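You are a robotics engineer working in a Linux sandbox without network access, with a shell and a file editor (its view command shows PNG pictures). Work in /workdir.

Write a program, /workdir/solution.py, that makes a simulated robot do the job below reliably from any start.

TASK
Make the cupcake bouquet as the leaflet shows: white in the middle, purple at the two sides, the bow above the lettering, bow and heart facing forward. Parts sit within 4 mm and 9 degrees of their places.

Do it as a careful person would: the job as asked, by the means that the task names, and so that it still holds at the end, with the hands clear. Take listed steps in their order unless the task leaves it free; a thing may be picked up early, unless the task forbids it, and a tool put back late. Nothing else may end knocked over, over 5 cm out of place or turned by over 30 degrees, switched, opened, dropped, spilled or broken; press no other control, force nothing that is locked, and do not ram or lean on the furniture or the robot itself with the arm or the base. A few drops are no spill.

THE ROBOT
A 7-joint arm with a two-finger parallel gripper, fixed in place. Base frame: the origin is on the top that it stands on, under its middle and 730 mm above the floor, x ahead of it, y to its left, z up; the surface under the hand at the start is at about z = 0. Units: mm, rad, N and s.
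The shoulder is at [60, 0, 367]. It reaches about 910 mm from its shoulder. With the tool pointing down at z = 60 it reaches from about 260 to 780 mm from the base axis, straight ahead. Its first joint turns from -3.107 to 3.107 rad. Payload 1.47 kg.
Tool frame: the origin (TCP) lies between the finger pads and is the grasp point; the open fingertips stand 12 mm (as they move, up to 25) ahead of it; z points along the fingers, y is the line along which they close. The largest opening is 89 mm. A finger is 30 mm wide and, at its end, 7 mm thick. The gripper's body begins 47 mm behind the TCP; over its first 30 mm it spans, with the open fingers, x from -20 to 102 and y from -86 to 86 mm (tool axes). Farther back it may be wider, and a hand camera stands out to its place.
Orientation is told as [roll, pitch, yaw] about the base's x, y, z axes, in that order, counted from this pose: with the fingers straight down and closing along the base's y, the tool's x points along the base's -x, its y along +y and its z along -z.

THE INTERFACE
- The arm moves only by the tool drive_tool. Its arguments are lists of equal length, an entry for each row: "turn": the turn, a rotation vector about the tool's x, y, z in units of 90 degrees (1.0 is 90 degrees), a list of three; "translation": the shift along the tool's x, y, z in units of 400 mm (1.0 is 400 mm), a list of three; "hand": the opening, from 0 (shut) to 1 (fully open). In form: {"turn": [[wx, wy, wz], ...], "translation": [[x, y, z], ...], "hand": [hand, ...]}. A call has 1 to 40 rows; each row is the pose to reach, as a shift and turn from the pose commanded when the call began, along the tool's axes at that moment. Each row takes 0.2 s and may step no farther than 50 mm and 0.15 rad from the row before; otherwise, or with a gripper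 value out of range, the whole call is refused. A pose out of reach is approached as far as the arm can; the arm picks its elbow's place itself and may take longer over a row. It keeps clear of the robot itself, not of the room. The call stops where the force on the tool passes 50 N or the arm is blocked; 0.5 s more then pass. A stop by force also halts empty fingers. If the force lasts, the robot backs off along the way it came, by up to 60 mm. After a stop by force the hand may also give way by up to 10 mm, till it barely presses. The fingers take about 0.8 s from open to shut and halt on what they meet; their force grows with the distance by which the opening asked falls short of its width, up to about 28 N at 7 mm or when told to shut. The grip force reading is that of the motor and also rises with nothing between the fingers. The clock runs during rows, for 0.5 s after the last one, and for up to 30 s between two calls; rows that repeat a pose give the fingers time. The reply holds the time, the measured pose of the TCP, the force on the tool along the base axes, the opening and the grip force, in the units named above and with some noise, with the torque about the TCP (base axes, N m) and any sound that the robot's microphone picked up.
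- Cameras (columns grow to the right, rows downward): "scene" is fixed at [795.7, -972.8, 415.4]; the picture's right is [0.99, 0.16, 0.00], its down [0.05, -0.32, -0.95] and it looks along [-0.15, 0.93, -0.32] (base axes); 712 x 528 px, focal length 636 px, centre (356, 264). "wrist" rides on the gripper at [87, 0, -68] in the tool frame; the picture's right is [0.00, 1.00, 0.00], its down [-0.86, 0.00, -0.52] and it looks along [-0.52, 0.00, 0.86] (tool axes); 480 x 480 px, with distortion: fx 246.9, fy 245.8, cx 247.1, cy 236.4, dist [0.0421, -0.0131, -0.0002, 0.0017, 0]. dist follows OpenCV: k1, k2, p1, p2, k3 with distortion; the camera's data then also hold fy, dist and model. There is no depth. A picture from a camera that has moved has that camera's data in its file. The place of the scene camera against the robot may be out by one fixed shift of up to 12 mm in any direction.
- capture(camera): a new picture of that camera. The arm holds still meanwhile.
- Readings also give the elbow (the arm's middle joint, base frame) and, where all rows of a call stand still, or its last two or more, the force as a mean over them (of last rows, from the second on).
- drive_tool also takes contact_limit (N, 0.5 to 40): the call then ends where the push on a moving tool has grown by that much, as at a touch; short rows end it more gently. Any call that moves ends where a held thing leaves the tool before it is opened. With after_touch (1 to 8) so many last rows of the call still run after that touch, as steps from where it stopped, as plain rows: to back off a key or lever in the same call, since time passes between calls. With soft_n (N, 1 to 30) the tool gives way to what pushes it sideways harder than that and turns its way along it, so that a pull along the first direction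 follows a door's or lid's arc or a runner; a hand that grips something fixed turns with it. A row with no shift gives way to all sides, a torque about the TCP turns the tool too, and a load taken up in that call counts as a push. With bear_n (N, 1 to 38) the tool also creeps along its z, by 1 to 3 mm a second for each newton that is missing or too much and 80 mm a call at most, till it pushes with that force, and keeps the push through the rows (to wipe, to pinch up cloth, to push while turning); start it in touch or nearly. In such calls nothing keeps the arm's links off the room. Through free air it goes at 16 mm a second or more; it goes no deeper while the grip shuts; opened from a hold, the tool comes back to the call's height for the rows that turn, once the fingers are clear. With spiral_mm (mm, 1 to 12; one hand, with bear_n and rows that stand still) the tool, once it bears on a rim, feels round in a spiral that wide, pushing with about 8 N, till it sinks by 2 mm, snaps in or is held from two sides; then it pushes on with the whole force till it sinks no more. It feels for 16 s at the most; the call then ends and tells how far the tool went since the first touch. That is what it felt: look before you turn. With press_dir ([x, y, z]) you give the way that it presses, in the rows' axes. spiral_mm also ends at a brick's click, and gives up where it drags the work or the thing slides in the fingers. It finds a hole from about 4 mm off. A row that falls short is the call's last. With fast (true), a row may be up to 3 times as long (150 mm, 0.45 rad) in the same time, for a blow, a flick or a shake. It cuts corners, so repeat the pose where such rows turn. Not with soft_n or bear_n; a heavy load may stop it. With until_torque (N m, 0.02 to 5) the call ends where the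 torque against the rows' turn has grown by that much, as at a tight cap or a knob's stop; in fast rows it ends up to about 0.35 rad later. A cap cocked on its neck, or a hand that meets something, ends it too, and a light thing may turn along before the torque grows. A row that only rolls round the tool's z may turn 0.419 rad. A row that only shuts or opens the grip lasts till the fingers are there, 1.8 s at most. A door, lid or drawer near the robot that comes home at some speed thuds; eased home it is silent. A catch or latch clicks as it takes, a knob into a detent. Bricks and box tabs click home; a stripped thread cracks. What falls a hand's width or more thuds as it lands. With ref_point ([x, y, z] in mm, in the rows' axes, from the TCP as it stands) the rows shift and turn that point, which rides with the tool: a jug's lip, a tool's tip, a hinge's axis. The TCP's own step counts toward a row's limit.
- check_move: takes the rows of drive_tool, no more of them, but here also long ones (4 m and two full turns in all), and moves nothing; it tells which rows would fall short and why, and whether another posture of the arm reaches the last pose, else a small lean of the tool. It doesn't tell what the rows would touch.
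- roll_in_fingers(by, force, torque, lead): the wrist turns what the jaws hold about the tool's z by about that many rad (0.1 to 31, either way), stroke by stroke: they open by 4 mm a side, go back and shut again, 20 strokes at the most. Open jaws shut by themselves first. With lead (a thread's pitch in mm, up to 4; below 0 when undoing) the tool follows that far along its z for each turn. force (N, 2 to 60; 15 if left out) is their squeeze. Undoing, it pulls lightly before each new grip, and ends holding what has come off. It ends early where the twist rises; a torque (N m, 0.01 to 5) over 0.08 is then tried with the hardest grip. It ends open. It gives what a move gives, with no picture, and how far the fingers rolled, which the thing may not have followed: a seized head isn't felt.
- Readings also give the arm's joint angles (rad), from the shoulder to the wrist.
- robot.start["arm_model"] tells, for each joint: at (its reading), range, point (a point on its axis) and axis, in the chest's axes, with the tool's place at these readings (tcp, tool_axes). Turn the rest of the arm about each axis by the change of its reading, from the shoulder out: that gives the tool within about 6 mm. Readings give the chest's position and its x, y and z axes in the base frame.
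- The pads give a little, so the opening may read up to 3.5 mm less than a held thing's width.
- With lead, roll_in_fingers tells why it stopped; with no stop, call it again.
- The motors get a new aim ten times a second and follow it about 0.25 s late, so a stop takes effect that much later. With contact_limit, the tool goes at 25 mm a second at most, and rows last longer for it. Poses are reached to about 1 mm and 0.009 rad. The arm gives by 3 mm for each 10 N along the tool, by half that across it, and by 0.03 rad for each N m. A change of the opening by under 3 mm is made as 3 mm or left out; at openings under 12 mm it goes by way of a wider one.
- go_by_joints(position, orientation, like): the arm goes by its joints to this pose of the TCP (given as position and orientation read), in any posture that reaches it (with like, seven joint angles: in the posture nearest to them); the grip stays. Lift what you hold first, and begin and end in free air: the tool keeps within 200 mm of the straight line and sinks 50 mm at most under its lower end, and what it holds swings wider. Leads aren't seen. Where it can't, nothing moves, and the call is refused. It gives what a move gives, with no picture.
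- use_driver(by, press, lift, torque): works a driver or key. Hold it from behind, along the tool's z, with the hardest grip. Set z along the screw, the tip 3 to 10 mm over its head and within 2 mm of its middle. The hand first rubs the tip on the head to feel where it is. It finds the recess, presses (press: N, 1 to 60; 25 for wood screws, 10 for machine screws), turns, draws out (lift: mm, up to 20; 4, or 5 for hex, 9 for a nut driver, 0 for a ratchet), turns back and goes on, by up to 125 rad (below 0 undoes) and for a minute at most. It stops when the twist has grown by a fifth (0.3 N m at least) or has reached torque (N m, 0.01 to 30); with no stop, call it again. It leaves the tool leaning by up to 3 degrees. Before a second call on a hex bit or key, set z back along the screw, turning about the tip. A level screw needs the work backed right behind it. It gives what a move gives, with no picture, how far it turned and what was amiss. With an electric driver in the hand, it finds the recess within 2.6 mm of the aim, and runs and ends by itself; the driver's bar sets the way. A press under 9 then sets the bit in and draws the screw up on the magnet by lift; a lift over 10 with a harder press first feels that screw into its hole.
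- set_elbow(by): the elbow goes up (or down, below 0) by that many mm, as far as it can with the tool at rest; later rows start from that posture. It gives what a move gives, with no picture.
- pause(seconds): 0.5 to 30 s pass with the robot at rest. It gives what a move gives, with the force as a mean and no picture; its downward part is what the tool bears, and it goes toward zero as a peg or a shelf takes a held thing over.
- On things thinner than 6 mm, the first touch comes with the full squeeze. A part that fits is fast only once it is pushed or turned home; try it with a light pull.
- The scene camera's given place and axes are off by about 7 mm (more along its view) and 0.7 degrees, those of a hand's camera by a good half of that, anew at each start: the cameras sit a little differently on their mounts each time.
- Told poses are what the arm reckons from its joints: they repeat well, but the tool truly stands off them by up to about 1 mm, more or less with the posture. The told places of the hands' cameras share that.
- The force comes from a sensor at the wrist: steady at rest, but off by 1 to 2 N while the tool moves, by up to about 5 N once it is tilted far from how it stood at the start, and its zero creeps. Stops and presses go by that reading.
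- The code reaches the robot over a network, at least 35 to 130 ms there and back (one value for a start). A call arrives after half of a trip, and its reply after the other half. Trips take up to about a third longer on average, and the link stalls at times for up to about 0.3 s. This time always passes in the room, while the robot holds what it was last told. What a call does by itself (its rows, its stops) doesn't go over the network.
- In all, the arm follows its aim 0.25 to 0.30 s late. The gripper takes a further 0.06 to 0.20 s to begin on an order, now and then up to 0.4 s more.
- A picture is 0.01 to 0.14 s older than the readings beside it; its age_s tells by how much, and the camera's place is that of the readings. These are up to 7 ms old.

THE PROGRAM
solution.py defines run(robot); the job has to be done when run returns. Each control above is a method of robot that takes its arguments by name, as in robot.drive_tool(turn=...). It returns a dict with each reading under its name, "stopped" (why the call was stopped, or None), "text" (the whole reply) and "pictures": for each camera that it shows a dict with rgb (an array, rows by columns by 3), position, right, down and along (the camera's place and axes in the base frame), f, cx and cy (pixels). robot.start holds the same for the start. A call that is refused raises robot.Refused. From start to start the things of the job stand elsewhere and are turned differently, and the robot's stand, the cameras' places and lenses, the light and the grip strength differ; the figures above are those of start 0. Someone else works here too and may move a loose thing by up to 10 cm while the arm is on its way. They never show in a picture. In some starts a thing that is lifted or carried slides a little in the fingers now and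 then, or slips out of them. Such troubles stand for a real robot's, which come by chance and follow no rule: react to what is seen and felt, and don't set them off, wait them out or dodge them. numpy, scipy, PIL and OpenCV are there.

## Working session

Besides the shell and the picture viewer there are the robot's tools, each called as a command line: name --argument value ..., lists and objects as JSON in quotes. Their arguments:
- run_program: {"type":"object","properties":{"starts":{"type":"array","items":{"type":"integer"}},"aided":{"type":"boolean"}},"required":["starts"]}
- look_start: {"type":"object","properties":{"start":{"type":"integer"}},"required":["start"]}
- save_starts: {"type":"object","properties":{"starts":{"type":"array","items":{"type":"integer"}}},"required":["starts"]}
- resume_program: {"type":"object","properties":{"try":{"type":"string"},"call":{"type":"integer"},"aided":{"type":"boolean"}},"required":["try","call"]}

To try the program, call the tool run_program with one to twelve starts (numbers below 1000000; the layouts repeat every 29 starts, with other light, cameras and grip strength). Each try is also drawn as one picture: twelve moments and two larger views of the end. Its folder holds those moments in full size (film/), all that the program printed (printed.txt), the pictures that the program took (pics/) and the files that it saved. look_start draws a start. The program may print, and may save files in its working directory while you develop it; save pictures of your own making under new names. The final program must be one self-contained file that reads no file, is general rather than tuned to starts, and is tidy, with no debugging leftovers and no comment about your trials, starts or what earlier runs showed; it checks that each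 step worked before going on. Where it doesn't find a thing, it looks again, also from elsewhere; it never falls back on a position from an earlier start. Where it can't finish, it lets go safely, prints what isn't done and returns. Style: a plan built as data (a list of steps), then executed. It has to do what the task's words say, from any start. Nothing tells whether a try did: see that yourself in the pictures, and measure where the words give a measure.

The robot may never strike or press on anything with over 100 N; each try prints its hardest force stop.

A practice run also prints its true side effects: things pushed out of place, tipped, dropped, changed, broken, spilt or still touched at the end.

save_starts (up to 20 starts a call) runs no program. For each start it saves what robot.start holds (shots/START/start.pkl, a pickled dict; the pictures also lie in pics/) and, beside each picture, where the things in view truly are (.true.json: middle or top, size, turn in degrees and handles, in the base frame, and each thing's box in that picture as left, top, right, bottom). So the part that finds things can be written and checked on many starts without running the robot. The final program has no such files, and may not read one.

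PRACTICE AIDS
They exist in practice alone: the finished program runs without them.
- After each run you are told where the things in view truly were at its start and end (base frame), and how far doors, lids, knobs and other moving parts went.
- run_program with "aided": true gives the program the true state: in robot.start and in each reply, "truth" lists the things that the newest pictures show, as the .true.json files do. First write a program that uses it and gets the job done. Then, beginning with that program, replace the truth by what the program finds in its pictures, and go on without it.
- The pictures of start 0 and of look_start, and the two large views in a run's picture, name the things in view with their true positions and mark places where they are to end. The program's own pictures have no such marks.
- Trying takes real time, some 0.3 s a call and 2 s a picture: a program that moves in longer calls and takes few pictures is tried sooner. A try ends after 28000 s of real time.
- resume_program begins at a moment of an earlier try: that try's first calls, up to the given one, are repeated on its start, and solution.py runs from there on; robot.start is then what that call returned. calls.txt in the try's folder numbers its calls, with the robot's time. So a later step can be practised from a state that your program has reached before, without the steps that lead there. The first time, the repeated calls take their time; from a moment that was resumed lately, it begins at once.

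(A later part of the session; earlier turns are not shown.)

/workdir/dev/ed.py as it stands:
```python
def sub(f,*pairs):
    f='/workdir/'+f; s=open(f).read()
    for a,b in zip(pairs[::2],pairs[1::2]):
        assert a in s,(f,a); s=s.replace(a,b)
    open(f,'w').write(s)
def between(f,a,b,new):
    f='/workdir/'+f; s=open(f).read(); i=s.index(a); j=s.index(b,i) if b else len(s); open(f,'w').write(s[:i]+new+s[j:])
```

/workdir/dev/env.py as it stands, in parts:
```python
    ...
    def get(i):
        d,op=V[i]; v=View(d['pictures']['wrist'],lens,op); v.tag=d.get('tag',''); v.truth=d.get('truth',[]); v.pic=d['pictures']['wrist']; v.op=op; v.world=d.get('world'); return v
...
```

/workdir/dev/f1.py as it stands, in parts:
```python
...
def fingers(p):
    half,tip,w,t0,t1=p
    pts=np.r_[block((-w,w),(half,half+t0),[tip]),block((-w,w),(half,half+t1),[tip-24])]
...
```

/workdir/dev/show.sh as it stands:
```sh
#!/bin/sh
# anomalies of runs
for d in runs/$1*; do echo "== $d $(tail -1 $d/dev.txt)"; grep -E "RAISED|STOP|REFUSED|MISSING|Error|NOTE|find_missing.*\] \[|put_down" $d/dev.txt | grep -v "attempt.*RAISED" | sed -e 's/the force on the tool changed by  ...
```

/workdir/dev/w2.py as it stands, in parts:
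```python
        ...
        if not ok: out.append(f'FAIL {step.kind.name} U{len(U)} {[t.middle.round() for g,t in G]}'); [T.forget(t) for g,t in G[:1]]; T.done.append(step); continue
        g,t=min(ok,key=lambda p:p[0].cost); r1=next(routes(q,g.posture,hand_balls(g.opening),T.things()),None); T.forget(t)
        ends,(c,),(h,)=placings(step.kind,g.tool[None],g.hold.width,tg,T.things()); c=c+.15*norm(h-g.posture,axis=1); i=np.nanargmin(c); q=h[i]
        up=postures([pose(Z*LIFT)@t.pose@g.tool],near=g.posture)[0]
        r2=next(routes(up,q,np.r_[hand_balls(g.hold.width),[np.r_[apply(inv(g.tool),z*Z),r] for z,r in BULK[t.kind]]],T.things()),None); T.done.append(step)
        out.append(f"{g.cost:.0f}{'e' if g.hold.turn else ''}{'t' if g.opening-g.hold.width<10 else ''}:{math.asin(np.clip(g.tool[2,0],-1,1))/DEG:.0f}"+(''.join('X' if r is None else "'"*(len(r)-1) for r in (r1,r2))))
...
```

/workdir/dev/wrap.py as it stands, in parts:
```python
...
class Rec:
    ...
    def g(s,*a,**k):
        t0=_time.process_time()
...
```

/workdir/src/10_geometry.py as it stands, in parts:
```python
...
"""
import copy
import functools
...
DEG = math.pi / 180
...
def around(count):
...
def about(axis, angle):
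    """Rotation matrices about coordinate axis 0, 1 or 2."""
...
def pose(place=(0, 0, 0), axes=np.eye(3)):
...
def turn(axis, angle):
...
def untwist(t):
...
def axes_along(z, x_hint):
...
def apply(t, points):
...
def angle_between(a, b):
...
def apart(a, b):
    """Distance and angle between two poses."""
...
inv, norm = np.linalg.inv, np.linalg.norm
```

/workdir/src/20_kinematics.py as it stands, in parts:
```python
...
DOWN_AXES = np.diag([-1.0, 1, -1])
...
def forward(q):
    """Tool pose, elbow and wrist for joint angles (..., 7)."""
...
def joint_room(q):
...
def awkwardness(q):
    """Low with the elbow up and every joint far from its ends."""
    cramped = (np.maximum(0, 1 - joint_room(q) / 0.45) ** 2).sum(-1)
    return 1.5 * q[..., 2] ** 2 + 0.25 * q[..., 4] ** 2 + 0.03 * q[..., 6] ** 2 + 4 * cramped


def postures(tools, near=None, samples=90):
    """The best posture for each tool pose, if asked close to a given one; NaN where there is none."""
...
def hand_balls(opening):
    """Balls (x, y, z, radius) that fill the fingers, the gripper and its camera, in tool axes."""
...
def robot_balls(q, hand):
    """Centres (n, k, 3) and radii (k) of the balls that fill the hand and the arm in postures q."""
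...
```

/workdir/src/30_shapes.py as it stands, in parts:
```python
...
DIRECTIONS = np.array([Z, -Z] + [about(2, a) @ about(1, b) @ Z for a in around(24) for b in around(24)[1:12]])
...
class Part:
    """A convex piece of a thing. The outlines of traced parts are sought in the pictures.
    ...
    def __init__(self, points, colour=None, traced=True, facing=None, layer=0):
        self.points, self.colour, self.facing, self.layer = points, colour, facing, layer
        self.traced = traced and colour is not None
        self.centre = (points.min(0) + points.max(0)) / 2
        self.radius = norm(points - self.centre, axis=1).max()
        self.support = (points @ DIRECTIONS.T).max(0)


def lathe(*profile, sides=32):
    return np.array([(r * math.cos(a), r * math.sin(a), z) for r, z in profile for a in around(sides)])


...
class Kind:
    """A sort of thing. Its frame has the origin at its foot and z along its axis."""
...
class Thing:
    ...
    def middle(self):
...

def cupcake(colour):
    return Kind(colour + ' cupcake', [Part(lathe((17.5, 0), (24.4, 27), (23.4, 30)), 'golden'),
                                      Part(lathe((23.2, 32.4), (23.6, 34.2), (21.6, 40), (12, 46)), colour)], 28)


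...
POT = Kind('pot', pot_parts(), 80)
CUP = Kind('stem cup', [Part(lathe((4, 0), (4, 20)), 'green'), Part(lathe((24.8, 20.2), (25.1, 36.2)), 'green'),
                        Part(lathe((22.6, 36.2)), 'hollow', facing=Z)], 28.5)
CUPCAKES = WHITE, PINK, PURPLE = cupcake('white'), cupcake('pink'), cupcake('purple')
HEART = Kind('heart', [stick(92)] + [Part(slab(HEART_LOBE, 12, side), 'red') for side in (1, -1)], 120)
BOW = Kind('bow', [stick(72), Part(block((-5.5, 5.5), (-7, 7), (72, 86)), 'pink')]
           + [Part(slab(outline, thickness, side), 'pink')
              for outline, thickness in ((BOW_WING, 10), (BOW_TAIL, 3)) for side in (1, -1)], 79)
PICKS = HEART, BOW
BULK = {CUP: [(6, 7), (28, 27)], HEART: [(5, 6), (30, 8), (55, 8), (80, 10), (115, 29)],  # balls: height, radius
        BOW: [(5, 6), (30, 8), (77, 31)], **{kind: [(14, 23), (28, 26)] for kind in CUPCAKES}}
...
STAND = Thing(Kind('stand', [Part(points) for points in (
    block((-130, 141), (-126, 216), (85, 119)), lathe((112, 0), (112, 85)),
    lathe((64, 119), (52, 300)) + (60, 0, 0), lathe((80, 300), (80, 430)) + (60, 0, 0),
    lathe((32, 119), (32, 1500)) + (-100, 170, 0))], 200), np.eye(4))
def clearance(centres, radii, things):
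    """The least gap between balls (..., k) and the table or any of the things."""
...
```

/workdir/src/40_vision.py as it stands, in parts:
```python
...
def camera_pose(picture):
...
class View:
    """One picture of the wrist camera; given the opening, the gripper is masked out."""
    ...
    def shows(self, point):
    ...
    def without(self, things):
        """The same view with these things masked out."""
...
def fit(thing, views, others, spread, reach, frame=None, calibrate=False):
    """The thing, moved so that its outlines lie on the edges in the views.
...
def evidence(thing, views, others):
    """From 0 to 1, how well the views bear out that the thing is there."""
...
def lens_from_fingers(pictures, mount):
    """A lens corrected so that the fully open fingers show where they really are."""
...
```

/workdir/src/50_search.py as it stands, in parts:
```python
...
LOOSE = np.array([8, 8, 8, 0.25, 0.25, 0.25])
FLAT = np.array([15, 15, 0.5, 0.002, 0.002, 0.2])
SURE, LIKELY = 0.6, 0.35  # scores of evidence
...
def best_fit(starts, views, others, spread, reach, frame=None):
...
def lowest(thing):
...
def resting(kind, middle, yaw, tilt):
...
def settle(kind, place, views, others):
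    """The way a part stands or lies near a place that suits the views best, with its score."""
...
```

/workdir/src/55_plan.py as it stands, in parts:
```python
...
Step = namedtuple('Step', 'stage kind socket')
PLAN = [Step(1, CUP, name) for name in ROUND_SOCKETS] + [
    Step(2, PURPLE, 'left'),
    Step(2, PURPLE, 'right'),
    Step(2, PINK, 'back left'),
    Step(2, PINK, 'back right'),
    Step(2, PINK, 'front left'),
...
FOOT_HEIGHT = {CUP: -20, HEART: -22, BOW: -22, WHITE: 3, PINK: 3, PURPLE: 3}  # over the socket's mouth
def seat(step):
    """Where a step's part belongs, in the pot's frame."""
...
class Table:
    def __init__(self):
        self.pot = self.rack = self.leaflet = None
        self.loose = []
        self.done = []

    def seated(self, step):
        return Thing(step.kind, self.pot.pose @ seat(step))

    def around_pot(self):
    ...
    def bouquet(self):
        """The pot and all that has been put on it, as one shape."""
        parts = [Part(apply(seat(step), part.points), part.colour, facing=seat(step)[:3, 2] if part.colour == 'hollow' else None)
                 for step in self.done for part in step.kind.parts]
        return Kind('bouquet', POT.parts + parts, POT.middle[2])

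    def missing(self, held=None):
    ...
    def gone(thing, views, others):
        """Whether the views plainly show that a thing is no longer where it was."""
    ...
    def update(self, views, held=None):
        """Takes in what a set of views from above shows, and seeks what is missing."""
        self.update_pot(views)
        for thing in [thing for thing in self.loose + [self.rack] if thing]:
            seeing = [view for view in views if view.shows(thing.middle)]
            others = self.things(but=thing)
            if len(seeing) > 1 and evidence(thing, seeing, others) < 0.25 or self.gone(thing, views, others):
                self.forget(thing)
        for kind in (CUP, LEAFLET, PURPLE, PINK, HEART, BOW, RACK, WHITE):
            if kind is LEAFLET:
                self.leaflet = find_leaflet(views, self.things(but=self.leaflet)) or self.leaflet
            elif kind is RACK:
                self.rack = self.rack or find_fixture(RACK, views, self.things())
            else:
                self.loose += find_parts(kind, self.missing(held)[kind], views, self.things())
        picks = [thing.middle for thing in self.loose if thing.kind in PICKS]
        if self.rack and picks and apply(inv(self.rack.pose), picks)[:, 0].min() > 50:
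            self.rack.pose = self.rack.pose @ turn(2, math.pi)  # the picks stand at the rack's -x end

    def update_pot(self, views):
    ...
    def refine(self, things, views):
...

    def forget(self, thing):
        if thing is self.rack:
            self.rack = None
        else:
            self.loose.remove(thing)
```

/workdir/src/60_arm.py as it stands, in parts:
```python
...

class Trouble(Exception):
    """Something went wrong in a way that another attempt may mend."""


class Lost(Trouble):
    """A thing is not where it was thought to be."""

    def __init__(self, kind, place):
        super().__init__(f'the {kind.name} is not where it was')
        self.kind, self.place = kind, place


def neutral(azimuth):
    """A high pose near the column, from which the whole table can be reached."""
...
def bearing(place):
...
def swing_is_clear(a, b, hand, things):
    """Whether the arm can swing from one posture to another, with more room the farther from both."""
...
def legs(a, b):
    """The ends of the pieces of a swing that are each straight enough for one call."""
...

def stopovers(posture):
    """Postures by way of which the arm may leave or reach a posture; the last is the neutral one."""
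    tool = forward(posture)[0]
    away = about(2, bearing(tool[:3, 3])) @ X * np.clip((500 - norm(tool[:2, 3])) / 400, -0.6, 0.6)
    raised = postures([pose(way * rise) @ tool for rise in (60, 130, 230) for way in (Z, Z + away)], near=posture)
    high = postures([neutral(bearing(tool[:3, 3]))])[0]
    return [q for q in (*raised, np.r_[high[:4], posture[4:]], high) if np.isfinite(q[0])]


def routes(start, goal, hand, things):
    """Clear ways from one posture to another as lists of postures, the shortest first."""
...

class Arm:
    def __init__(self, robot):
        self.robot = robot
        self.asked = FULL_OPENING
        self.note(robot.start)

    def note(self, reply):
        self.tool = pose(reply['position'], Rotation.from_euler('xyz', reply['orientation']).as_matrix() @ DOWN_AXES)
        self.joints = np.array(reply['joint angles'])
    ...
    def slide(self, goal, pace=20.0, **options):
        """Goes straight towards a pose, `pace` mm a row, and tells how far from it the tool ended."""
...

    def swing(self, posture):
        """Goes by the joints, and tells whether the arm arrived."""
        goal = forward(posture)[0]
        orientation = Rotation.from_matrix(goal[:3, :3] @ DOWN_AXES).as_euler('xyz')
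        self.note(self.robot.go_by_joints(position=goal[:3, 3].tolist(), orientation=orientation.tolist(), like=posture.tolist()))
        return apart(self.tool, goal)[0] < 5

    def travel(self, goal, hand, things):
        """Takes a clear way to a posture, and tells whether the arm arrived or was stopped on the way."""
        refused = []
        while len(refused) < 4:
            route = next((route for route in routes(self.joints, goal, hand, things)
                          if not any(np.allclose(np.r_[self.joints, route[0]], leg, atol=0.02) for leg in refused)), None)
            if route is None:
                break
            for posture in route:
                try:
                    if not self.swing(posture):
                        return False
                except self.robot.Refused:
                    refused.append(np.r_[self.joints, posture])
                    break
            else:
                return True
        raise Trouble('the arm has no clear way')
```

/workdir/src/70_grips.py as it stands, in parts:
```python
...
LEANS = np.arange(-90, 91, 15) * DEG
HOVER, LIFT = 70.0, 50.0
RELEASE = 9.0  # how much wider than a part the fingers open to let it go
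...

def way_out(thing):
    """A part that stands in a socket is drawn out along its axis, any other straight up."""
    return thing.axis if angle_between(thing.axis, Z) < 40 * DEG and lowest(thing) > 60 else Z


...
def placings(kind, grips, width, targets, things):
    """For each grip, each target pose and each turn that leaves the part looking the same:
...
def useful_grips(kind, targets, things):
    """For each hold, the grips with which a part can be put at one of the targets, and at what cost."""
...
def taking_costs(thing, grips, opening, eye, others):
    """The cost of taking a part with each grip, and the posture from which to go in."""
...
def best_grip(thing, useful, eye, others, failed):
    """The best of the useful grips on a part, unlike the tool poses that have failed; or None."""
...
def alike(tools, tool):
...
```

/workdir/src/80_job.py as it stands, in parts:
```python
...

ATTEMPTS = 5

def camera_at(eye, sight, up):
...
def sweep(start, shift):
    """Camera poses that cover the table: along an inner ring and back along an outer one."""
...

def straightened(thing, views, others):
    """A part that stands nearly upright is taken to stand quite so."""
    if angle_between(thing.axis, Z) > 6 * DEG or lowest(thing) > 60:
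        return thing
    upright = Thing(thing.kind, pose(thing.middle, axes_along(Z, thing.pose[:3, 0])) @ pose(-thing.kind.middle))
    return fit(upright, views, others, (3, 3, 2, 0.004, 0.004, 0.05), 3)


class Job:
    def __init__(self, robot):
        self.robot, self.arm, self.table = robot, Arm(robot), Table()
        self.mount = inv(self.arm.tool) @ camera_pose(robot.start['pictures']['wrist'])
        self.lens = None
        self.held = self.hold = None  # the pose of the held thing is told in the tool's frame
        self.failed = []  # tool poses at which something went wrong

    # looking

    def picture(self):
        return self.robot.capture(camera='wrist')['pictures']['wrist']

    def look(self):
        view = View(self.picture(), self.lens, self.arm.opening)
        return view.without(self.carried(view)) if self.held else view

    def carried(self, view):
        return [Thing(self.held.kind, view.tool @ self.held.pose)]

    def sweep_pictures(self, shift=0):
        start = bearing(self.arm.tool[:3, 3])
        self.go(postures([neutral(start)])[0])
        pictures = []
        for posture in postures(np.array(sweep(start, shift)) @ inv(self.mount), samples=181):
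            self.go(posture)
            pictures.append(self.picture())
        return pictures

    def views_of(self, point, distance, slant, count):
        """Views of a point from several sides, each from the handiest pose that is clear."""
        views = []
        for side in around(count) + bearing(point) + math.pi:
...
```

```bash
cd /workdir && python3 - <<'E'
import sys; sys.path.insert(0,'dev')
from ed import *
sub('src/20_kinematics.py','''    """Low with the elbow up and every joint far from its ends."""
    cramped = (np.maximum(0, 1 - joint_room(q) / 0.45) ** 2).sum(-1)
    return 1.5 * q[..., 2] ** 2 + 0.25 * q[..., 4] ** 2 + 0.03 * q[..., 6] ** 2 + 4 * cramped''',
'''    """Low with the elbow up, the wrist bent and every joint far from its ends."""
    cramped = (np.maximum(0, 1 - joint_room(q) / 0.45) ** 2).sum(-1)
    straight = np.exp(-((q[..., 5] + 0.17) / 0.3) ** 2)
    return 1.5 * q[..., 2] ** 2 + 0.25 * q[..., 4] ** 2 + 0.03 * q[..., 6] ** 2 + 4 * cramped + 2 * straight''')
sub('src/30_shapes.py','''def cupcake(colour):
    return Kind(colour + ' cupcake', [Part(lathe((17.5, 0), (24.4, 27), (23.4, 30)), 'golden'),
''','''def cupcake(colour, foot=(17.5, 0)):
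    return Kind(colour + ' cupcake', [Part(lathe(foot, (24.4, 27), (23.4, 30)), 'golden'),
''',"HEART = Kind(","IN_CUP = {kind: cupcake(kind.parts[1].colour, (20.3, 11)) for kind in CUPCAKES}  # what shows above the rim\nHEART = Kind(",
'''        self.support = (points @ DIRECTIONS.T).max(0)
''','''        self.support = (points @ DIRECTIONS.T).max(0)

    def moved(self, t):
        facing = None if self.facing is None else t[:3, :3] @ self.facing
        return Part(apply(t, self.points), self.colour, self.traced, facing, self.layer)
''')
sub('src/55_plan.py','''        parts = [Part(apply(seat(step), part.points), part.colour, facing=seat(step)[:3, 2] if part.colour == 'hollow' else None)
                 for step in self.done for part in step.kind.parts]
''','''        parts = [part.moved(seat(step)) for step in self.done for part in IN_CUP.get(step.kind, step.kind).parts]
''',"return Thing(step.kind, self.pot.pose @ seat(step))","return Thing(IN_CUP.get(step.kind, step.kind), self.pot.pose @ seat(step))",
"        self.done = []\n","        self.done = []\n        self.ground = []  # places where parts have stood, and so where there is table\n",
'''    def forget(self, thing):''','''    def free_spot(self):
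        """A place on the table with room around it, within easy reach."""
        places = np.concatenate([np.linspace(a, b, 5) for a, b in itertools.product(self.ground, self.ground)])
        room = np.min([norm(places - thing.middle[:2], axis=1) - thing.kind.radius
                       for thing in self.things() if thing is not STAND], 0)
        return places[np.argmax(np.minimum(room, 110) - np.abs(norm(places, axis=1) - 520) / 4)]

    def forget(self, thing):''',
"        picks = [thing.middle","        self.ground = self.ground or [thing.middle[:2] for thing in self.loose]\n        picks = [thing.middle")
between('src/60_arm.py','def stopovers','class Arm:','''def stopovers(posture, least_rise):
    """Postures by way of which the arm may leave or reach a posture; the last is the neutral one."""
    tool = forward(posture)[0]
    away = about(2, bearing(tool[:3, 3])) @ X * np.clip((500 - norm(tool[:2, 3])) / 400, -0.6, 0.6)
    raised = [pose(way * rise) @ tool for rise in RISES if rise >= least_rise for way in (Z, Z + away)]
    high = postures([neutral(bearing(tool[:3, 3]))])[0]
    return [q for q in (*postures(raised, near=posture), np.r_[high[:4], posture[4:]], high) if np.isfinite(q[0])]


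def route(start, goal, hand, things, least_rise):
    """The shortest clear way from one posture to another as a list of postures, or None."""
    nodes, sides = [start, goal], []
    for end, posture in enumerate((start, goal)):
        stops = stopovers(posture, least_rise)
        direct = [end] if not least_rise or forward(posture)[0][2, 3] > 350 else []
        sides.append(direct + list(range(len(nodes), len(nodes) + len(stops))))
        nodes += stops
    nodes.append((nodes[sides[0][-1]] + nodes[sides[1][-1]]) / 2)
    detours = [], [sides[0][-1]], [sides[1][-1]], [len(nodes) - 1], [sides[0][-1], sides[1][-1]]
    ways = {tuple(dict.fromkeys([0, a, *via, b, 1])) for a in sides[0] for via in detours for b in sides[1]}
    roomy = clearance(*robot_balls(np.array(nodes), hand), things) > 8
    clear = functools.cache(lambda i, j: (j == 1 or roomy[j]) and swing_is_clear(nodes[i], nodes[j], hand, things))
    length = functools.cache(lambda i, j: 0.5 + norm(nodes[i] - nodes[j]))
    for way in sorted(ways, key=lambda way: sum(length(i, j) for i, j in itertools.pairwise(way))):
        if all(clear(i, j) for i, j in itertools.pairwise(way)):
            return [end for i, j in itertools.pairwise(way) for end in legs(nodes[i], nodes[j])]
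    return None


''')
between('src/60_arm.py','    def swing(self',None,'''    def swing(self, posture):
        """Goes by the joints, or feels its way straight there if that is refused, and tells whether it arrived."""
        goal = forward(posture)[0]
        orientation = Rotation.from_matrix(goal[:3, :3] @ DOWN_AXES).as_euler('xyz')
        try:
            self.note(self.robot.go_by_joints(position=goal[:3, 3].tolist(), orientation=orientation.tolist(),
                                              like=posture.tolist()))
        except self.robot.Refused:
            distance, angle = apart(self.tool, goal)
            if distance > 1.2 * RISES[-1] or angle > 3 * DEG:
                raise
            self.slide(goal, pace=5, contact_limit=5)
        return apart(self.tool, goal)[0] < 5

    def travel(self, goal, hand, things):
        """Takes a clear way to a posture, and tells whether the arm arrived or was stopped on the way."""
        for least_rise in (0, *RISES):
            way = route(self.joints, goal, hand, things, least_rise)
            if way:
                with contextlib.suppress(self.robot.Refused):
                    return all(self.swing(posture) for posture in way)
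        raise Trouble('the arm has no clear way')
''')
sub('src/60_arm.py','class Trouble(','RISES = 60, 130, 230  # heights over a pose from which the arm may come down to it\n\n\nclass Trouble(')
sub('src/10_geometry.py','import copy','import contextlib\nimport copy')
sub('src/70_grips.py','''def way_out(thing):
    """A part that stands in a socket is drawn out along its axis, any other straight up."""
    return thing.axis if angle_between(thing.axis, Z) < 40 * DEG and lowest(thing) > 60 else Z
''','''def on_pot(thing):
    return lowest(thing) > 50


def way_out(thing):
    """A part that stands in a socket is drawn out along its axis, any other straight up."""
    return thing.axis if on_pot(thing) and angle_between(thing.axis, Z) < 40 * DEG else Z


def lying_poses(kind, place, tilt):
    """Poses in which a part with this tilt just touches the table at a place."""
    things = [resting(kind, np.r_[place, 0], yaw, tilt) for yaw in around(8 if tilt else 1)]
    return np.array([pose(-lowest(thing) * Z) @ thing.pose for thing in things])
''')
between('src/80_job.py','def straightened',None,'''def straightened(thing, views, others):
    """A part that stands nearly upright is taken to stand quite so."""
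    if angle_between(thing.axis, Z) > 6 * DEG or on_pot(thing):
        return thing
    upright = Thing(thing.kind, pose(thing.middle, axes_along(Z, thing.pose[:3, 0])) @ pose(-thing.kind.middle))
    return fit(upright, views, others, (3, 3, 2, 0.004, 0.004, 0.05), 3)


class Held:
    """A part in the fingers: its pose in the tool's frame, and its shape as the pads squeeze it."""

    def __init__(self, kind, hold, at, opening):
        self.kind, self.hold, self.pose = kind, hold, at
        squeeze = inv(at) @ np.diag([1, 1 if kind in PICKS else opening / hold.width, 1, 1]) @ at
        self.shape = Kind(kind.name, [part.moved(squeeze) for part in kind.parts], kind.middle[2])

    def thing(self, tool):
        return Thing(self.shape, tool @ self.pose)

    def balls(self):
        return np.array([np.r_[apply(self.pose, z * Z), radius] for z, radius in BULK[self.kind]])


class Job:
    def __init__(self, robot):
        self.robot, self.arm, self.table = robot, Arm(robot), Table()
        self.mount = inv(self.arm.tool) @ camera_pose(robot.start['pictures']['wrist'])
        self.lens = self.held = self.lost = None
        self.failed = []  # tool poses at which something went wrong

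    # looking

    def picture(self):
        return self.robot.capture(camera='wrist')['pictures']['wrist']

    def view(self, picture):
        view = View(picture, self.lens, self.arm.opening)
        return view.without([self.held.thing(view.tool)]) if self.held else view

    def look(self):
        return self.view(self.picture())

    def sweep_pictures(self, shift=0):
        start = bearing(self.arm.tool[:3, 3])
        self.stand_back()
        pictures = []
        for posture in postures(np.array(sweep(start, shift)) @ inv(self.mount), samples=181):
            with contextlib.suppress(NoWay):
                self.go(posture)
                pictures.append(self.picture())
        return pictures

    def views_of(self, point, distance, slant, count):
        """Views of a point from several sides, each from the handiest pose that is clear."""
        views = []
        for side in around(count) + bearing(point) + math.pi:
            sights = [about(2, side + turned) @ about(1, math.pi - slant * share * DEG) @ Z
                      for turned in (0, -0.5, 0.5) for share in (1, 0.4, -0.4)]
            tools = np.array([camera_at(point - sight * (distance + back), sight, about(2, side + math.pi + roll) @ X)
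                              for back in (0, 50, 120) for sight in sights for roll in around(12)]) @ inv(self.mount)
            q = postures(tools)
            tools, q = tools[np.isfinite(q[:, 0])], q[np.isfinite(q[:, 0])]
            eyes = (tools @ self.mount)[:, :3, 3]
            cost = awkwardness(q) + norm(eyes - point + sights[0] * distance, axis=1) / 40 + tools[:, :2, 0] @ sights[0][:2]
            cost[clearance(*robot_balls(q, self.hand()), self.table.things()) < 30] = np.inf
            if np.isfinite(cost).any():
                with contextlib.suppress(NoWay):
                    self.go(q[cost.argmin()])
                    views.append(self.look())
        return views

    def begin(self):
        """Finds everything on the table and calibrates the camera, on the fingers and then on the pot."""
        table = self.table
        self.arm.slide(pose(Z * max(400 - self.arm.tool[2, 3], 0)) @ self.arm.tool, pace=40)
        pictures = [self.robot.start['pictures']['wrist']] + self.sweep_pictures()
        self.lens = lens_from_fingers(pictures, self.mount)
        views = [self.view(picture) for picture in pictures]
        table.update(views)
        self.find_missing(POT)
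        views += self.inspect_pot()
        agreeing = [view for view in views if view.shows(table.pot.middle) and evidence(table.pot, [view], table.around_pot()) > LIKELY]
        table.pot = fit(table.pot, agreeing, table.around_pot(), FLAT, 6, calibrate=True)
        table.refine(table.loose + [table.rack], views)

    def find_missing(self, kind, near=None):
        """Looks again, first around a place and then over the whole table, until none of a kind is missing."""
        held = self.held.kind if self.held else None
        if near is not None:
            self.table.update(self.views_of(np.r_[near[:2], 40], 380, 20, 3), held)
        for shift in (15, -12):
            if self.table.missing(held)[kind]:
                self.table.update([self.view(picture) for picture in self.sweep_pictures(shift)], held)

    def inspect_pot(self):
        """Places the pot from close views, and gives those views."""
        table = self.table
        for _ in range(3):
            if not table.pot:
                break
            views = self.views_of(table.pot.middle + 25 * Z, 200 if table.done else 170, 24, 3)
            table.update_pot(views[-1:])
            views = [view for view in views if not table.gone(Thing(table.bouquet(), table.pot.pose), [view], table.around_pot())]
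            pot = fit(Thing(table.bouquet(), table.pot.pose), views, table.around_pot(), FLAT, 5)
            if len(views) > 1 and all(evidence(pot, [view], table.around_pot()) > LIKELY for view in views):
                table.pot.pose = pot.pose
                return views
            if not views:
                self.find_missing(POT, table.pot.middle)
        raise Trouble('the pot was not found')

    # moving

    def hand(self):
        """Balls that fill the hand and what it holds."""
        balls = hand_balls(self.arm.opening)
        return np.r_[balls, self.held.balls()] if self.held else balls

    def go(self, posture):
        for _ in range(4):
            if self.arm.travel(posture, self.hand(), self.table.things()):
                return
            if not self.held:
                break
            self.measure_held()
        raise Trouble('the arm was stopped on its way')

    def go_to_work(self, hover, tool):
        """Goes to the posture from which a tool pose is reached, and shuns that pose if there is no way."""
        try:
            self.go(hover)
        except NoWay:
            self.failed.append(tool)
            raise

    def stand_back(self):
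        self.go(postures([neutral(bearing(self.arm.tool[:3, 3]))])[0])

    def withdraw(self, direction, distance):
        """Goes straight away, carrying on after stops that a sliding part causes."""
        goal = pose(direction * distance) @ self.arm.tool
        for _ in range(3):
            if self.arm.slide(goal, pace=12) < 5 or not self.arm.stopped:
                return

    # taking a part

    def choose(self, things, targets):
        """The thing that is easiest to bring to one of the targets and the grips that would do, or None."""
        useful = list(useful_grips(things[0].kind, targets, self.table.things(but=things[0] if on_pot(things[0]) else None)))
        grips = {thing: grip for thing in things if (grip := self.grip_for(thing, useful))}
        return (min(grips, key=lambda thing: grips[thing].cost), useful) if grips else None

    def grip_for(self, thing, useful):
        return best_grip(thing, useful, self.mount[:3, 3], self.table.things(but=thing), self.failed)

    def sight(self, thing, views):
        """Brings the pose of a loose part up to date from close views."""
        others = self.table.things(but=thing)
        seen, score = best_fit([thing], views, others, LOOSE / 2, 6)
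        if score < SURE:
            seen, score = max((seen, score), settle(thing.kind, thing.middle, views, others), key=lambda pair: pair[1])
        if score < LIKELY or self.table.gone(seen, views[-1:], others):
            self.table.forget(thing)
            raise Lost(thing.kind, thing.middle)
        thing.pose = straightened(seen, views, others).pose
        return score

    def approach(self, thing, useful):
        """Brings the open hand over a part, looks at it and its neighbours, and gives the grip and the views."""
        table, views = self.table, []
        if angle_between(thing.axis, Z) > 12 * DEG:
            views = self.views_of(thing.middle, 190, 30, 3)
            self.sight(thing, views)
        for _ in range(3):
            grip = self.grip_for(thing, useful)
            if not grip:
                break
            print('   grip', f'cost {grip.cost:.1f} w {grip.hold.width} open {grip.opening} lean {math.asin(-grip.tool[2, 0]) / DEG:.0f}', grip.posture, file=_LOG)
            self.arm.grip(grip.opening)
            self.go_to_work(grip.posture, thing.pose @ grip.tool)
            views.append(self.look())
            self.sight(thing, views)
            nearby = [other for other in table.loose + [table.rack]
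                      if other and other is not thing and norm(other.middle - thing.middle) < 130 + other.kind.radius]
            for other in nearby:
                if table.gone(other, views[-1:], table.things(but=other)):
                    table.forget(other)
                    raise Lost(other.kind, other.middle)
            if np.isfinite(taking_costs(thing, grip.tool[None], grip.opening, self.mount[:3, 3], table.things(but=thing))[0][0]):
                distance, angle = apart(self.arm.tool, thing.pose @ grip.tool @ pose(-HOVER * Z))
                if distance < 20 and angle < 12 * DEG:
                    return grip, views
        raise Trouble(f'the {thing.kind.name} cannot be gripped')

    def close_on(self, thing, grip, views):
        """Feels the way down around a part, centres on it by a last look and shuts the fingers."""
        arm = self.arm
        arm.slide(thing.pose @ grip.tool @ pose(-45 * Z))
        if arm.slide(thing.pose @ grip.tool, pace=5, contact_limit=5) > 2.5:
            self.failed.append(thing.pose @ grip.tool)
            raise Trouble(f'the hand did not get to the {thing.kind.name}')
        self.sight(thing, views + [self.look()])
        distance, angle = apart(arm.tool, thing.pose @ grip.tool)
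        if distance > 7 or angle > 10 * DEG:
            raise Trouble(f'the {thing.kind.name} has shifted')
        if distance > 1.2 or angle > 1.5 * DEG:
            arm.slide(thing.pose @ grip.tool, pace=3, contact_limit=5)
        arm.grip(*grip.hold.squeeze)
        if arm.stopped:
            arm.grip(grip.hold.squeeze[-1])
        if abs(arm.opening - grip.hold.width + 1) > 4 and thing.kind not in CUPCAKES:
            self.failed.append(arm.tool)
            raise Trouble(f'the fingers missed the {thing.kind.name}')

    def take(self, thing, useful):
        arm = self.arm
        grip, views = self.approach(thing, useful)
        try:
            self.close_on(thing, grip, views)
        except Trouble:
            arm.grip(grip.opening)
            self.withdraw(-arm.tool[:3, 2], HOVER)
            raise
        self.table.forget(thing)
        off_centre = (inv(arm.tool) @ thing.pose @ grip.tool)[:3, 3] * (1, 0, 1)
        self.held = Held(thing.kind, grip.hold, pose(off_centre) @ inv(grip.tool), arm.opening)
        self.withdraw(way_out(thing), LIFT)
        self.measure_held()

    def measure_held(self):
        """Sees how the part sits in the fingers, and gives the view, in which it is then masked out."""
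        view = View(self.picture(), self.lens, self.arm.opening)
        kind, start = self.held.kind, self.held.thing(view.tool)
        spread = np.array([1.2, 0.4, 1.2, 0.005, 0.05, 0.005])
        seen, score = best_fit([start], [view], [], spread, 4, view.tool)
        if score < SURE or norm(seen.middle - start.middle) > 2:
            pivot = pose(start.middle, view.tool[:3, :3])
            starts = [Thing(start.kind, pivot @ pose((x, 0, z), about(1, pitch)) @ inv(pivot) @ start.pose)
                      for x, z in ((0, 0), (0, 7), (-7, 3), (7, 3)) for pitch in (-0.3, -0.12, 0, 0.12, 0.3)]
            slid, better = best_fit([seen] + starts, [view], [], 3 * spread, 6, view.tool)
            if better > score + 0.04:
                seen, score = slid, better
        shut = kind not in CUPCAKES and self.arm.opening < self.held.hold.width - 6
        if shut or score < 0.25:
            self.held = None
            raise Lost(kind, start.middle)
        print('   held', f'{score:.2f}', self.arm.opening, (seen.middle - start.middle) @ view.tool[:3, :3], untwist(seen.pose @ inv(start.pose))[3:] @ view.tool[:3, :3] / DEG, 'NOTE' if norm(seen.middle - start.middle) > 2.5 or score < 0.5 else '', file=_LOG)
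        self.held.pose = inv(view.tool) @ seen.pose
        return view.without([seen])

    def fetch(self, step):
        """Takes a part for a step. One that no grip can bring to its place is first set down in a handier way."""
        table, kind = self.table, step.kind
        for _ in range(3):
            if not any(thing.kind is kind for thing in table.loose):
                self.find_missing(kind)
            things = [thing for thing in table.loose if thing.kind is kind]
            things = [thing for thing in things if on_pot(thing)] or things
            if not things:
                raise Trouble(f'no {kind.name} was found')
            if choice := self.choose(things, table.seated(step).pose[None]):
                return self.take(*choice)
            choices = (self.choose(things, lying_poses(kind, table.free_spot(), tilt)) for tilt in SET_DOWN[kind])
            if not (choice := next(filter(None, choices), None)):
                break
            self.take(*choice)
            self.put_down()
        raise Trouble(f'no {kind.name} can be gripped')

    # putting a part in its place

    def locate_seat(self, step, views):
        """Where a step's part has to go as these views see it, which cancels what the arm is off by just here."""
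        table = self.table
        others = table.things(but=table.pot)
        pot = fit(table.pot, views, others, (1.5, 1.5, 0.5, 0.002, 0.002, 0.012), 5)
        target = pot.pose @ seat(step)
        print('   pot', round(evidence(Thing(table.bouquet(), pot.pose), views[-1:], table.around_pot()), 2), untwist(inv(table.pot.pose) @ pot.pose) / (1, 1, 1, DEG, DEG, DEG), file=_LOG)
        if evidence(Thing(table.bouquet(), pot.pose), views[-1:], table.around_pot()) < LIKELY or apart(pot.pose, table.pot.pose)[0] > 3:
            raise Lost(POT, table.pot.middle)
        if step.kind in CUPCAKES:
            under = Step(1, CUP, step.socket)
            cup = fit(Thing(CUP, pot.pose @ seat(under)), views, table.things(but=under), (1, 1, 0.3, 0.01, 0.01, 0.01), 3)
            target = cup.pose @ inv(seat(under)) @ seat(step)
        return target

    def hover_over(self, targets):
        """Carries the held part over the handiest of the targets, and gives the pose that it is to take, or None."""
        grip = inv(self.held.pose)
        ends, (costs,), (hovers,) = placings(self.held.kind, grip[None], self.held.hold.width, targets, self.table.things())
        costs += 0.15 * norm(hovers - self.arm.joints, axis=1) + sum(8 * alike(ends @ grip, tool) for tool in self.failed)
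        if not np.isfinite(costs).any():
            return None
        best = np.nanargmin(costs)
        self.go_to_work(hovers[best], ends[best] @ grip)
        return ends[best]

    def insert(self, step):
        arm = self.arm
        planned = self.table.seated(step).pose
        end = self.hover_over(planned[None])
        if end is None:
            self.put_down()
            raise Trouble(f'the {step.kind.name} needs another grip')
        spin = inv(planned) @ end
        depth, touch = (13, dict(contact_limit=3)) if step.kind in CUPCAKES else (-FOOT_HEIGHT[step.kind], dict(contact_limit=8, soft_n=1.8))
        views = [self.measure_held()]
        target = self.locate_seat(step, views) @ spin
        top = arm.tool[:3, 3]
        try:
            for nudge in [np.zeros(3), *lathe((1.8, 0), sides=4)]:
                arm.slide(target @ pose((depth + 12) * Z) @ inv(self.held.pose), pace=15)
                target = self.locate_seat(step, views + [self.measure_held()]) @ spin
                home = target @ pose(nudge) @ inv(self.held.pose)
                arm.slide(pose(target[:3, 2] * (depth + 4)) @ home, pace=10)
                if arm.slide(home, pace=1.8, **touch) < 6 and (arm.tool - home)[:3, 3] @ target[:3, 2] < 2.5:
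                    self.release()
                    self.table.done.append(step)
                    return
                if not arm.stopped:
                    break
            self.failed.append(home)
            raise Trouble(f'the {step.kind.name} did not go in')
        finally:
            self.withdraw(target[:3, 2], (top - arm.tool[:3, 3]) @ target[:3, 2])

    def put_down(self):
        """Sets the held part down on a free spot of the table."""
        kind = self.held.kind
        for tilt in SET_DOWN[kind]:
            end = self.hover_over(lying_poses(kind, self.table.free_spot(), tilt))
            if end is not None:
                self.measure_held()
                self.arm.slide(end @ inv(self.held.pose), pace=3, contact_limit=3)
                self.table.loose.append(Thing(kind, self.arm.tool @ self.held.pose))
                self.release()
                return self.withdraw(Z, HOVER)
        raise Trouble(f'the {kind.name} cannot be set down')

    def release(self):
        self.arm.grip(self.held.hold.width + RELEASE)
        self.held = None

    # checking

    def sits_right(self, step, views):
        wanted = self.table.seated(step)
        seen, score = best_fit([wanted], views, self.table.things(but=step), LOOSE / 3, 5)
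        off = norm(seen.middle - wanted.middle)
        tilt = apart(seen.pose, wanted.pose)[1] if step.kind in PICKS else angle_between(seen.axis, wanted.axis)
        print('   seat', step.kind.name, step.socket, len(views), f'score {score:.2f} off {off:.1f} tilt {tilt / DEG:.1f}', apply(inv(wanted.pose), seen.middle) - seen.kind.middle, '' if score > LIKELY and off < 4 and tilt < 9 * DEG else 'NOTE', file=_LOG)
        return score > LIKELY and off < 4 and tilt < 9 * DEG

    def check_seat(self, step, views):
        """Makes sure that a step's part sits in its place; if closer views deny it, the part counts as loose."""
        if self.sits_right(step, views):
            return
        wanted = self.table.seated(step)
        views = self.views_of(wanted.middle, 190, 25, 3)
        self.sits_right(step, views)

    def review(self):
        views = self.inspect_pot()
        for step in [step for step in self.table.done if step.kind is not CUP]:
            self.check_seat(step, views)

    # working through the plan

    def recover(self):
        """Seeks what was last found to be gone."""
        lost, self.lost = self.lost, None
        if lost and lost.kind is POT:
            self.inspect_pot()
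        elif lost:
            self.find_missing(lost.kind, lost.place)

    def attempt(self, step):
        if self.held and self.held.kind is not step.kind:
            self.put_down()
        if not self.held:
            self.fetch(step)
        self.insert(step)
        self.check_seat(step, [self.look()])

    def execute(self, plan):
        """Works stage by stage; a step that fails waits until the others of its stage have had their turn."""
        failures = Counter()
        while True:
            step = min((step for step in plan if step not in self.table.done), default=None,
                       key=lambda step: (step.stage, bool(self.held) and self.held.kind is not step.kind, failures[step] // 2))
            try:
                self.recover()
                if not step:
                    return self.review()
                self.attempt(step)
            except Trouble as trouble:
                self.lost = trouble if isinstance(trouble, Lost) else None
                failures[step] += 1
                if failures[step] == ATTEMPTS:
                    raise

    def finish(self):
        """Leaves the hand empty and clear of everything."""
        with contextlib.suppress(Trouble):
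            if self.held:
                self.put_down()
        with contextlib.suppress(Trouble):
            self.stand_back()


def run(robot):
    job = Job(robot)
    try:
        job.begin()
        job.execute(PLAN)
    except (Trouble, robot.Refused) as trouble:
        left = [f'{step.kind.name} ({step.socket})' for step in PLAN if step not in job.table.done]
        print(f'Stopped because {trouble}. Not done: {", ".join(left) or "the last check"}.')
    job.finish()
''')
sub('src/60_arm.py','class Lost(Trouble):','class NoWay(Trouble):\n    """The arm cannot get to a posture."""\n\n\nclass Lost(Trouble):',"raise Trouble('the arm has no clear way')","raise NoWay('the arm has no clear way')")
sub('src/70_grips.py',"HOVER, LIFT =","SET_DOWN = {CUP: (0, 50, 90), HEART: (90,), BOW: (90,), **{kind: (0, 104) for kind in CUPCAKES}}  # tilts in degrees\nHOVER, LIFT =")
sub('src/80_job.py','ATTEMPTS = 5','ATTEMPTS = 6')
sub('dev/w2.py','next(routes(q,g.posture,hand_balls(g.opening),T.things()),None)','route(q,g.posture,hand_balls(g.opening),T.things(),0)','next(routes(up','route(up',',T.things()),None); T.done',',T.things(),0); T.done')
E
dev/build.sh
```

```text
1649 solution.py
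```

run_program --starts '[11,20]' --aided true

```text
start 11: the program ran to its end; ended at 639 s after 430 calls; force stops 0; side effects: cb cake2 broken; picture: runs/017_start11/film.png
truly, at the start (base frame, mm): bouquet pot middle [442.0, -74.0, 59.0], turned -135.0 degrees; green stem cup middle [726.0, 307.0, 15.0], turned 149.0 degrees; green stem cup middle [475.0, 322.0, 19.0], turned 139.0 degrees; green stem cup middle [721.0, 113.0, 29.0], turned -133.0 degrees; green stem cup middle [396.0, 229.0, 19.0], turned -72.0 degrees; green stem cup middle [265.0, 89.0, 19.0], turned -51.0 degrees; green stem cup middle [638.0, -21.0, 20.0], turned 138.0 degrees; green stem cup middle [645.0, 111.0, 24.0], turned 20.0 degrees; white rose cupcake middle [175.0, -172.0, 28.0], turned 148.0 degrees; purple rose cupcake middle [230.0, -316.0, 26.0], turned -115.0 degrees; pink rose cupcake middle [211.0, -112.0, 28.0], turned -118.0 degrees; pink rose cupcake middle [101.0, -291.0, 28.0], turned -71.0 degrees; purple rose cupcake middle [292.0, -127.0, 28.0], turned -23.0 degrees; pink rose cupcake middle [138.0, -232.0, 28.0], turned 23.0 degrees; pink rose cupcake middle [417.0, -243.0, 24.0], turned -7.0 degrees; pink bow pick middle [769.0, 164.0, 55.0], turned -133.0 degrees
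truly, at the end (base frame, mm): bouquet pot middle [443.0, -75.0, 59.0], turned -135.0 degrees; green stem cup middle [381.0, -60.0, 99.0], turned 162.0 degrees; green stem cup middle [398.0, -124.0, 99.0], turned 83.0 degrees; green stem cup middle [463.0, -141.0, 99.0], turned -149.0 degrees; green stem cup middle [509.0, -93.0, 99.0], turned -97.0 degrees; green stem cup middle [491.0, -29.0, 99.0], turned -97.0 degrees; green stem cup middle [427.0, -13.0, 99.0], turned -27.0 degrees; green stem cup middle [445.0, -77.0, 117.0], turned 87.0 degrees; white rose cupcake middle [175.0, -172.0, 28.0], turned 148.0 degrees; purple rose cupcake middle [501.0, -20.0, 124.0], turned -58.0 degrees; pink rose cupcake middle [439.0, 275.0, 24.0], turned -48.0 degrees; pink rose cupcake middle [467.0, -154.0, 124.0], turned -9.0 degrees; purple rose cupcake middle [389.0, -134.0, 124.0], turned 25.0 degrees; pink rose cupcake middle [407.0, 51.0, 25.0], turned -51.0 degrees; pink rose cupcake middle [522.0, -96.0, 124.0], turned 43.0 degrees; pink bow pick middle [768.0, 163.0, 55.0], turned -132.0 degrees
Stopped because the pot was not found. Not done: pink cupcake (front right), white cupcake (middle), heart (back), bow (front).

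start 20: the program ran to its end; ended at 723 s after 505 calls; force stops 0; side effects: none; picture: runs/017_start20/film.png
truly, at the start (base frame, mm): bouquet pot middle [397.0, -415.0, 59.0], turned 174.0 degrees; green stem cup middle [706.0, -145.0, 19.0], turned 74.0 degrees; green stem cup middle [690.0, -281.0, 29.0], turned -180.0 degrees; green stem cup middle [690.0, -355.0, 29.0], turned -180.0 degrees; green stem cup middle [620.0, -281.0, 29.0], turned -180.0 degrees; green stem cup middle [550.0, -281.0, 29.0], turned -180.0 degrees; green stem cup middle [565.0, -448.0, 19.0], turned 165.0 degrees; green stem cup middle [590.0, -545.0, 19.0], turned 88.0 degrees; white rose cupcake middle [125.0, -267.0, 28.0], turned 98.0 degrees; purple rose cupcake middle [124.0, -494.0, 24.0], turned -72.0 degrees; pink rose cupcake middle [194.0, -257.0, 28.0], turned -168.0 degrees; pink rose cupcake middle [-50.0, -343.0, 27.0], turned 100.0 degrees; purple rose cupcake middle [204.0, -330.0, 28.0], turned -74.0 degrees; pink rose cupcake middle [55.0, -277.0, 28.0], turned -27.0 degrees; pink rose cupcake middle [221.0, -517.0, 24.0], turned 120.0 degrees; pink bow pick middle [760.0, -355.0, 55.0], turned -180.0 degrees
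truly, at the end (base frame, mm): bouquet pot middle [397.0, -415.0, 59.0], turned 174.0 degrees; green stem cup middle [463.0, -425.0, 99.0], turned 86.0 degrees; green stem cup middle [370.0, -358.0, 99.0], turned 131.0 degrees; green stem cup middle [397.0, -418.0, 117.0], turned -149.0 degrees; green stem cup middle [436.0, -365.0, 99.0], turned 168.0 degrees; green stem cup middle [331.0, -411.0, 99.0], turned 156.0 degrees; green stem cup middle [357.0, -472.0, 99.0], turned 157.0 degrees; green stem cup middle [423.0, -479.0, 99.0], turned 118.0 degrees; white rose cupcake middle [397.0, -418.0, 145.0], turned 99.0 degrees; purple rose cupcake middle [317.0, -409.0, 124.0], turned -99.0 degrees; pink rose cupcake middle [430.0, -492.0, 124.0], turned -46.0 degrees; pink rose cupcake middle [364.0, -345.0, 124.0], turned 88.0 degrees; purple rose cupcake middle [476.0, -427.0, 124.0], turned -139.0 degrees; pink rose cupcake middle [418.0, -208.0, 24.0], turned 26.0 degrees; pink rose cupcake middle [349.0, -483.0, 124.0], turned 118.0 degrees; pink bow pick middle [760.0, -355.0, 55.0], turned -180.0 degrees
Stopped because the pot was not found. Not done: pink cupcake (front left), heart (back), bow (front).
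```

```bash
cd /workdir && dev/show.sh 017
```

```text
== runs/017_start11 real 489 cpu 47 calls 431 pics 149
49 STOP insert/slide stopped in row 6: TOUCH None [-1.3, 0.5, 0.8]
53 STOP insert/slide stopped in row 6: TOUCH None [-1.2, -0.1, 0.5]
57 STOP insert/slide stopped in row 7: TOUCH None [-1.1, -0.1, -0.3]
99 STOP insert/slide stopped in row 8: TOUCH None [-0.8, -0.6, 1.0]
103 STOP insert/slide stopped in row 8: TOUCH None [-0.2, -0.1, 1.0]
107 STOP insert/slide stopped in row 8: TOUCH None [-0.4, -0.3, 1.0]
111 STOP insert/slide stopped in row 8: TOUCH None [-0.1, -0.1, 0.8]
   held 0.80 48.8 [-3.51  0.36  2.02] [ 0.06 -5.14  0.07] NOTE
   held 0.66 48.8 [ 3.01 -0.18 -2.14] [0.21 6.97 0.11] NOTE
222 STOP fetch/take/close_on/grip stopped in row 4: the held thing left the tool; the commanded pose is now the measured one None [-0.4, -0.3, 0.2]
223 STOP fetch/take/close_on/grip stopped in row 1: the held thing left the tool; the commanded pose is now the measured one None [-0.4, -0.2, 0.0]
   held 0.68 42.2 [-2.3   0.06  2.25] [ 0.04  1.95 -0.02] NOTE
268 STOP fetch/take/withdraw/slide stopped in row 2: the held thing left the tool; the commanded pose is now the measured one None [-0.6, -0.6, -0.4]
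   held 0.63 42.9 [-0.12  0.45  3.44] [ 0.66  0.24 -0.14] NOTE
288 STOP fetch/take/close_on/grip stopped in row 4: the held thing left the tool; the commanded pose is now the measured one None [-0.7, -0.6, 1.0]
289 STOP fetch/take/close_on/grip stopped in row 1: the held thing left the tool; the commanded pose is now the measured one None [-0.8, -0.4, 0.1]
290 STOP fetch/take/withdraw/slide stopped in row 5: the held thing left the tool; the commanded pose is now the measured one None [-0.5, -0.4, -0.1]
c291 p96 measure_held [] RAISED Lost('the pink cupcake is not where it was')
c291 p96 take [<pink cupcake [ 102.3 -290.6   31.7] t0.1> [[[48 0 29 [12 8] [52 48.50 45.20 42]] A [9.53 5.18 4.85 3.76 5.2  9.6 ]]]] RAISED Lost('the pink cupcake is not where it was')
294 REFUSED execute/recover/find_missing/views_of/go/travel/<genexpr>/swing it found no way there; nothing moved [ 149. -256.  315.] [-1.32 -0.63 -0.05  2.63  0.16  1.24 -2.09]
296 REFUSED execute/recover/find_missing/views_of/go/travel/<genexpr>/swing it found no way there; nothing moved [ 149. -256.  375.] [-1.38 -0.66 -0.01  2.47  0.17  1.42 -2.09]
297 REFUSED execute/recover/find_missing/views_of/go/travel/<genexpr>/swing it found no way there; nothing moved [ 149. -256.  445.] [-1.3  -0.64 -0.07  2.26  0.14  1.6  -2.02]
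299 REFUSED execute/recover/find_missing/views_of/go/travel/<genexpr>/swing it found no way there; nothing moved [ 149. -256.  315.] [-1.32 -0.63 -0.05  2.63  0.16  1.24 -2.09]
309 STOP fetch/take/close_on/grip stopped in row 4: the held thing left the tool; the commanded pose is now the measured one None [-0.6, -0.4, -0.4]
332 STOP fetch/take/close_on/grip stopped in row 4: the held thing left the tool; the commanded pose is now the measured one None [-0.3, -0.2, 0.3]
Stopped because the pot was not found. Not done: pink cupcake (front right), white cupcake (middle), heart (back), bow (front).
== runs/017_start20 real 543 cpu 63 calls 506 pics 180
   MISSING ['purple cupcake']
c221 p79 take [<purple cupcake [ 123.6 -492.3   26.5] t0.1> [[[48 0 29 [12 8] [52 48.50 45.20 42]] A [9.53 5.24 5.14 4.05 5.39 9.75]]]] RAISED Trouble('the purple cupcake has shifted')
228 STOP fetch/take/close_on/grip stopped in row 4: the held thing left the tool; the commanded pose is now the measured one None [0.0, -0.1, 0.1]
249 STOP fetch/take/withdraw/slide stopped in row 3: the held thing left the tool; the commanded pose is now the measured one None [0.3, -0.5, -0.3]
250 STOP fetch/take/withdraw/slide stopped in row 3: the held thing left the tool; the commanded pose is now the measured one None [0.0, -0.1, 0.0]
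c252 p88 measure_held [] RAISED Lost('the pink cupcake is not where it was')
c252 p88 take [<pink cupcake [ 193.  -256.    29.9] t0.1> [[[48 0 29 [12 8] [52 48.50 45.20 42]] A [9.72 5.41 5.16 9.5 ]]]] RAISED Lost('the pink cupcake is not where it was')
266 STOP fetch/take/close_on/grip stopped in row 4: the held thing left the tool; the commanded pose is now the measured one None [0.0, 0.0, 0.9]
288 STOP fetch/take/close_on/grip stopped in row 4: the held thing left the tool; the commanded pose is now the measured one None [0.2, -0.3, 0.1]
289 STOP fetch/take/close_on/grip stopped in row 1: the held thing left the tool; the commanded pose is now the measured one None [0.1, -0.2, 0.3]
   held 0.67 42.8 [-3.43  0.56  3.37] [ 0.54 -4.88  0.15] NOTE
   seat pink cupcake back right 1 score 0.64 off 4.7 tilt 3.5 [ 0.55 -4.34  1.57] NOTE
   seat pink cupcake back right 3 score 0.64 off 4.2 tilt 4.4 [ 0.63 -4.11  0.71] NOTE
315 STOP fetch/take/withdraw/slide stopped in row 5: the held thing left the tool; the commanded pose is now the measured one None [-0.2, 0.1, 0.1]
c317 p109 measure_held [] RAISED Lost('the pink cupcake is not where it was')
c317 p109 take [<pink cupcake [ -49.5 -343.    29.1] t15.7> [[[48 0 29 [12 8] [52 48.50 45.20 42]] A [9.55 5.22 4.93 3.83 5.25 9.65]]]] RAISED Lost('the pink cupcake is not where it was')
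   held 0.66 42.0 [-3.47 -0.52  2.92] [ 0.29 -3.74  0.09] NOTE
c338 p117 locate_seat [pink cupcake@front left [V V]] RAISED Lost('the pot is not where it was')
c339 p117 insert [pink cupcake@front left] RAISED Lost('the pot is not where it was')
c357 p126 inspect_pot [] RAISED Trouble('the pot was not found')
363 STOP insert/slide stopped in row 10: TOUCH None [0.7, 1.0, 1.1]
367 STOP insert/slide stopped in row 10: TOUCH None [0.4, 0.6, 0.1]
371 STOP insert/slide stopped in row 10: TOUCH None [0.4, 0.5, 0.5]
   held 0.67 42.0 [ 3.15  0.49 -2.51] [-0.66  7.26  0.09] NOTE
385 STOP fetch/take/close_on/grip stopped in row 4: the held thing left the tool; the commanded pose is now the measured one None [0.7, -0.4, 0.6]
Stopped because the pot was not found. Not done: pink cupcake (front left), heart (back), bow (front).
```

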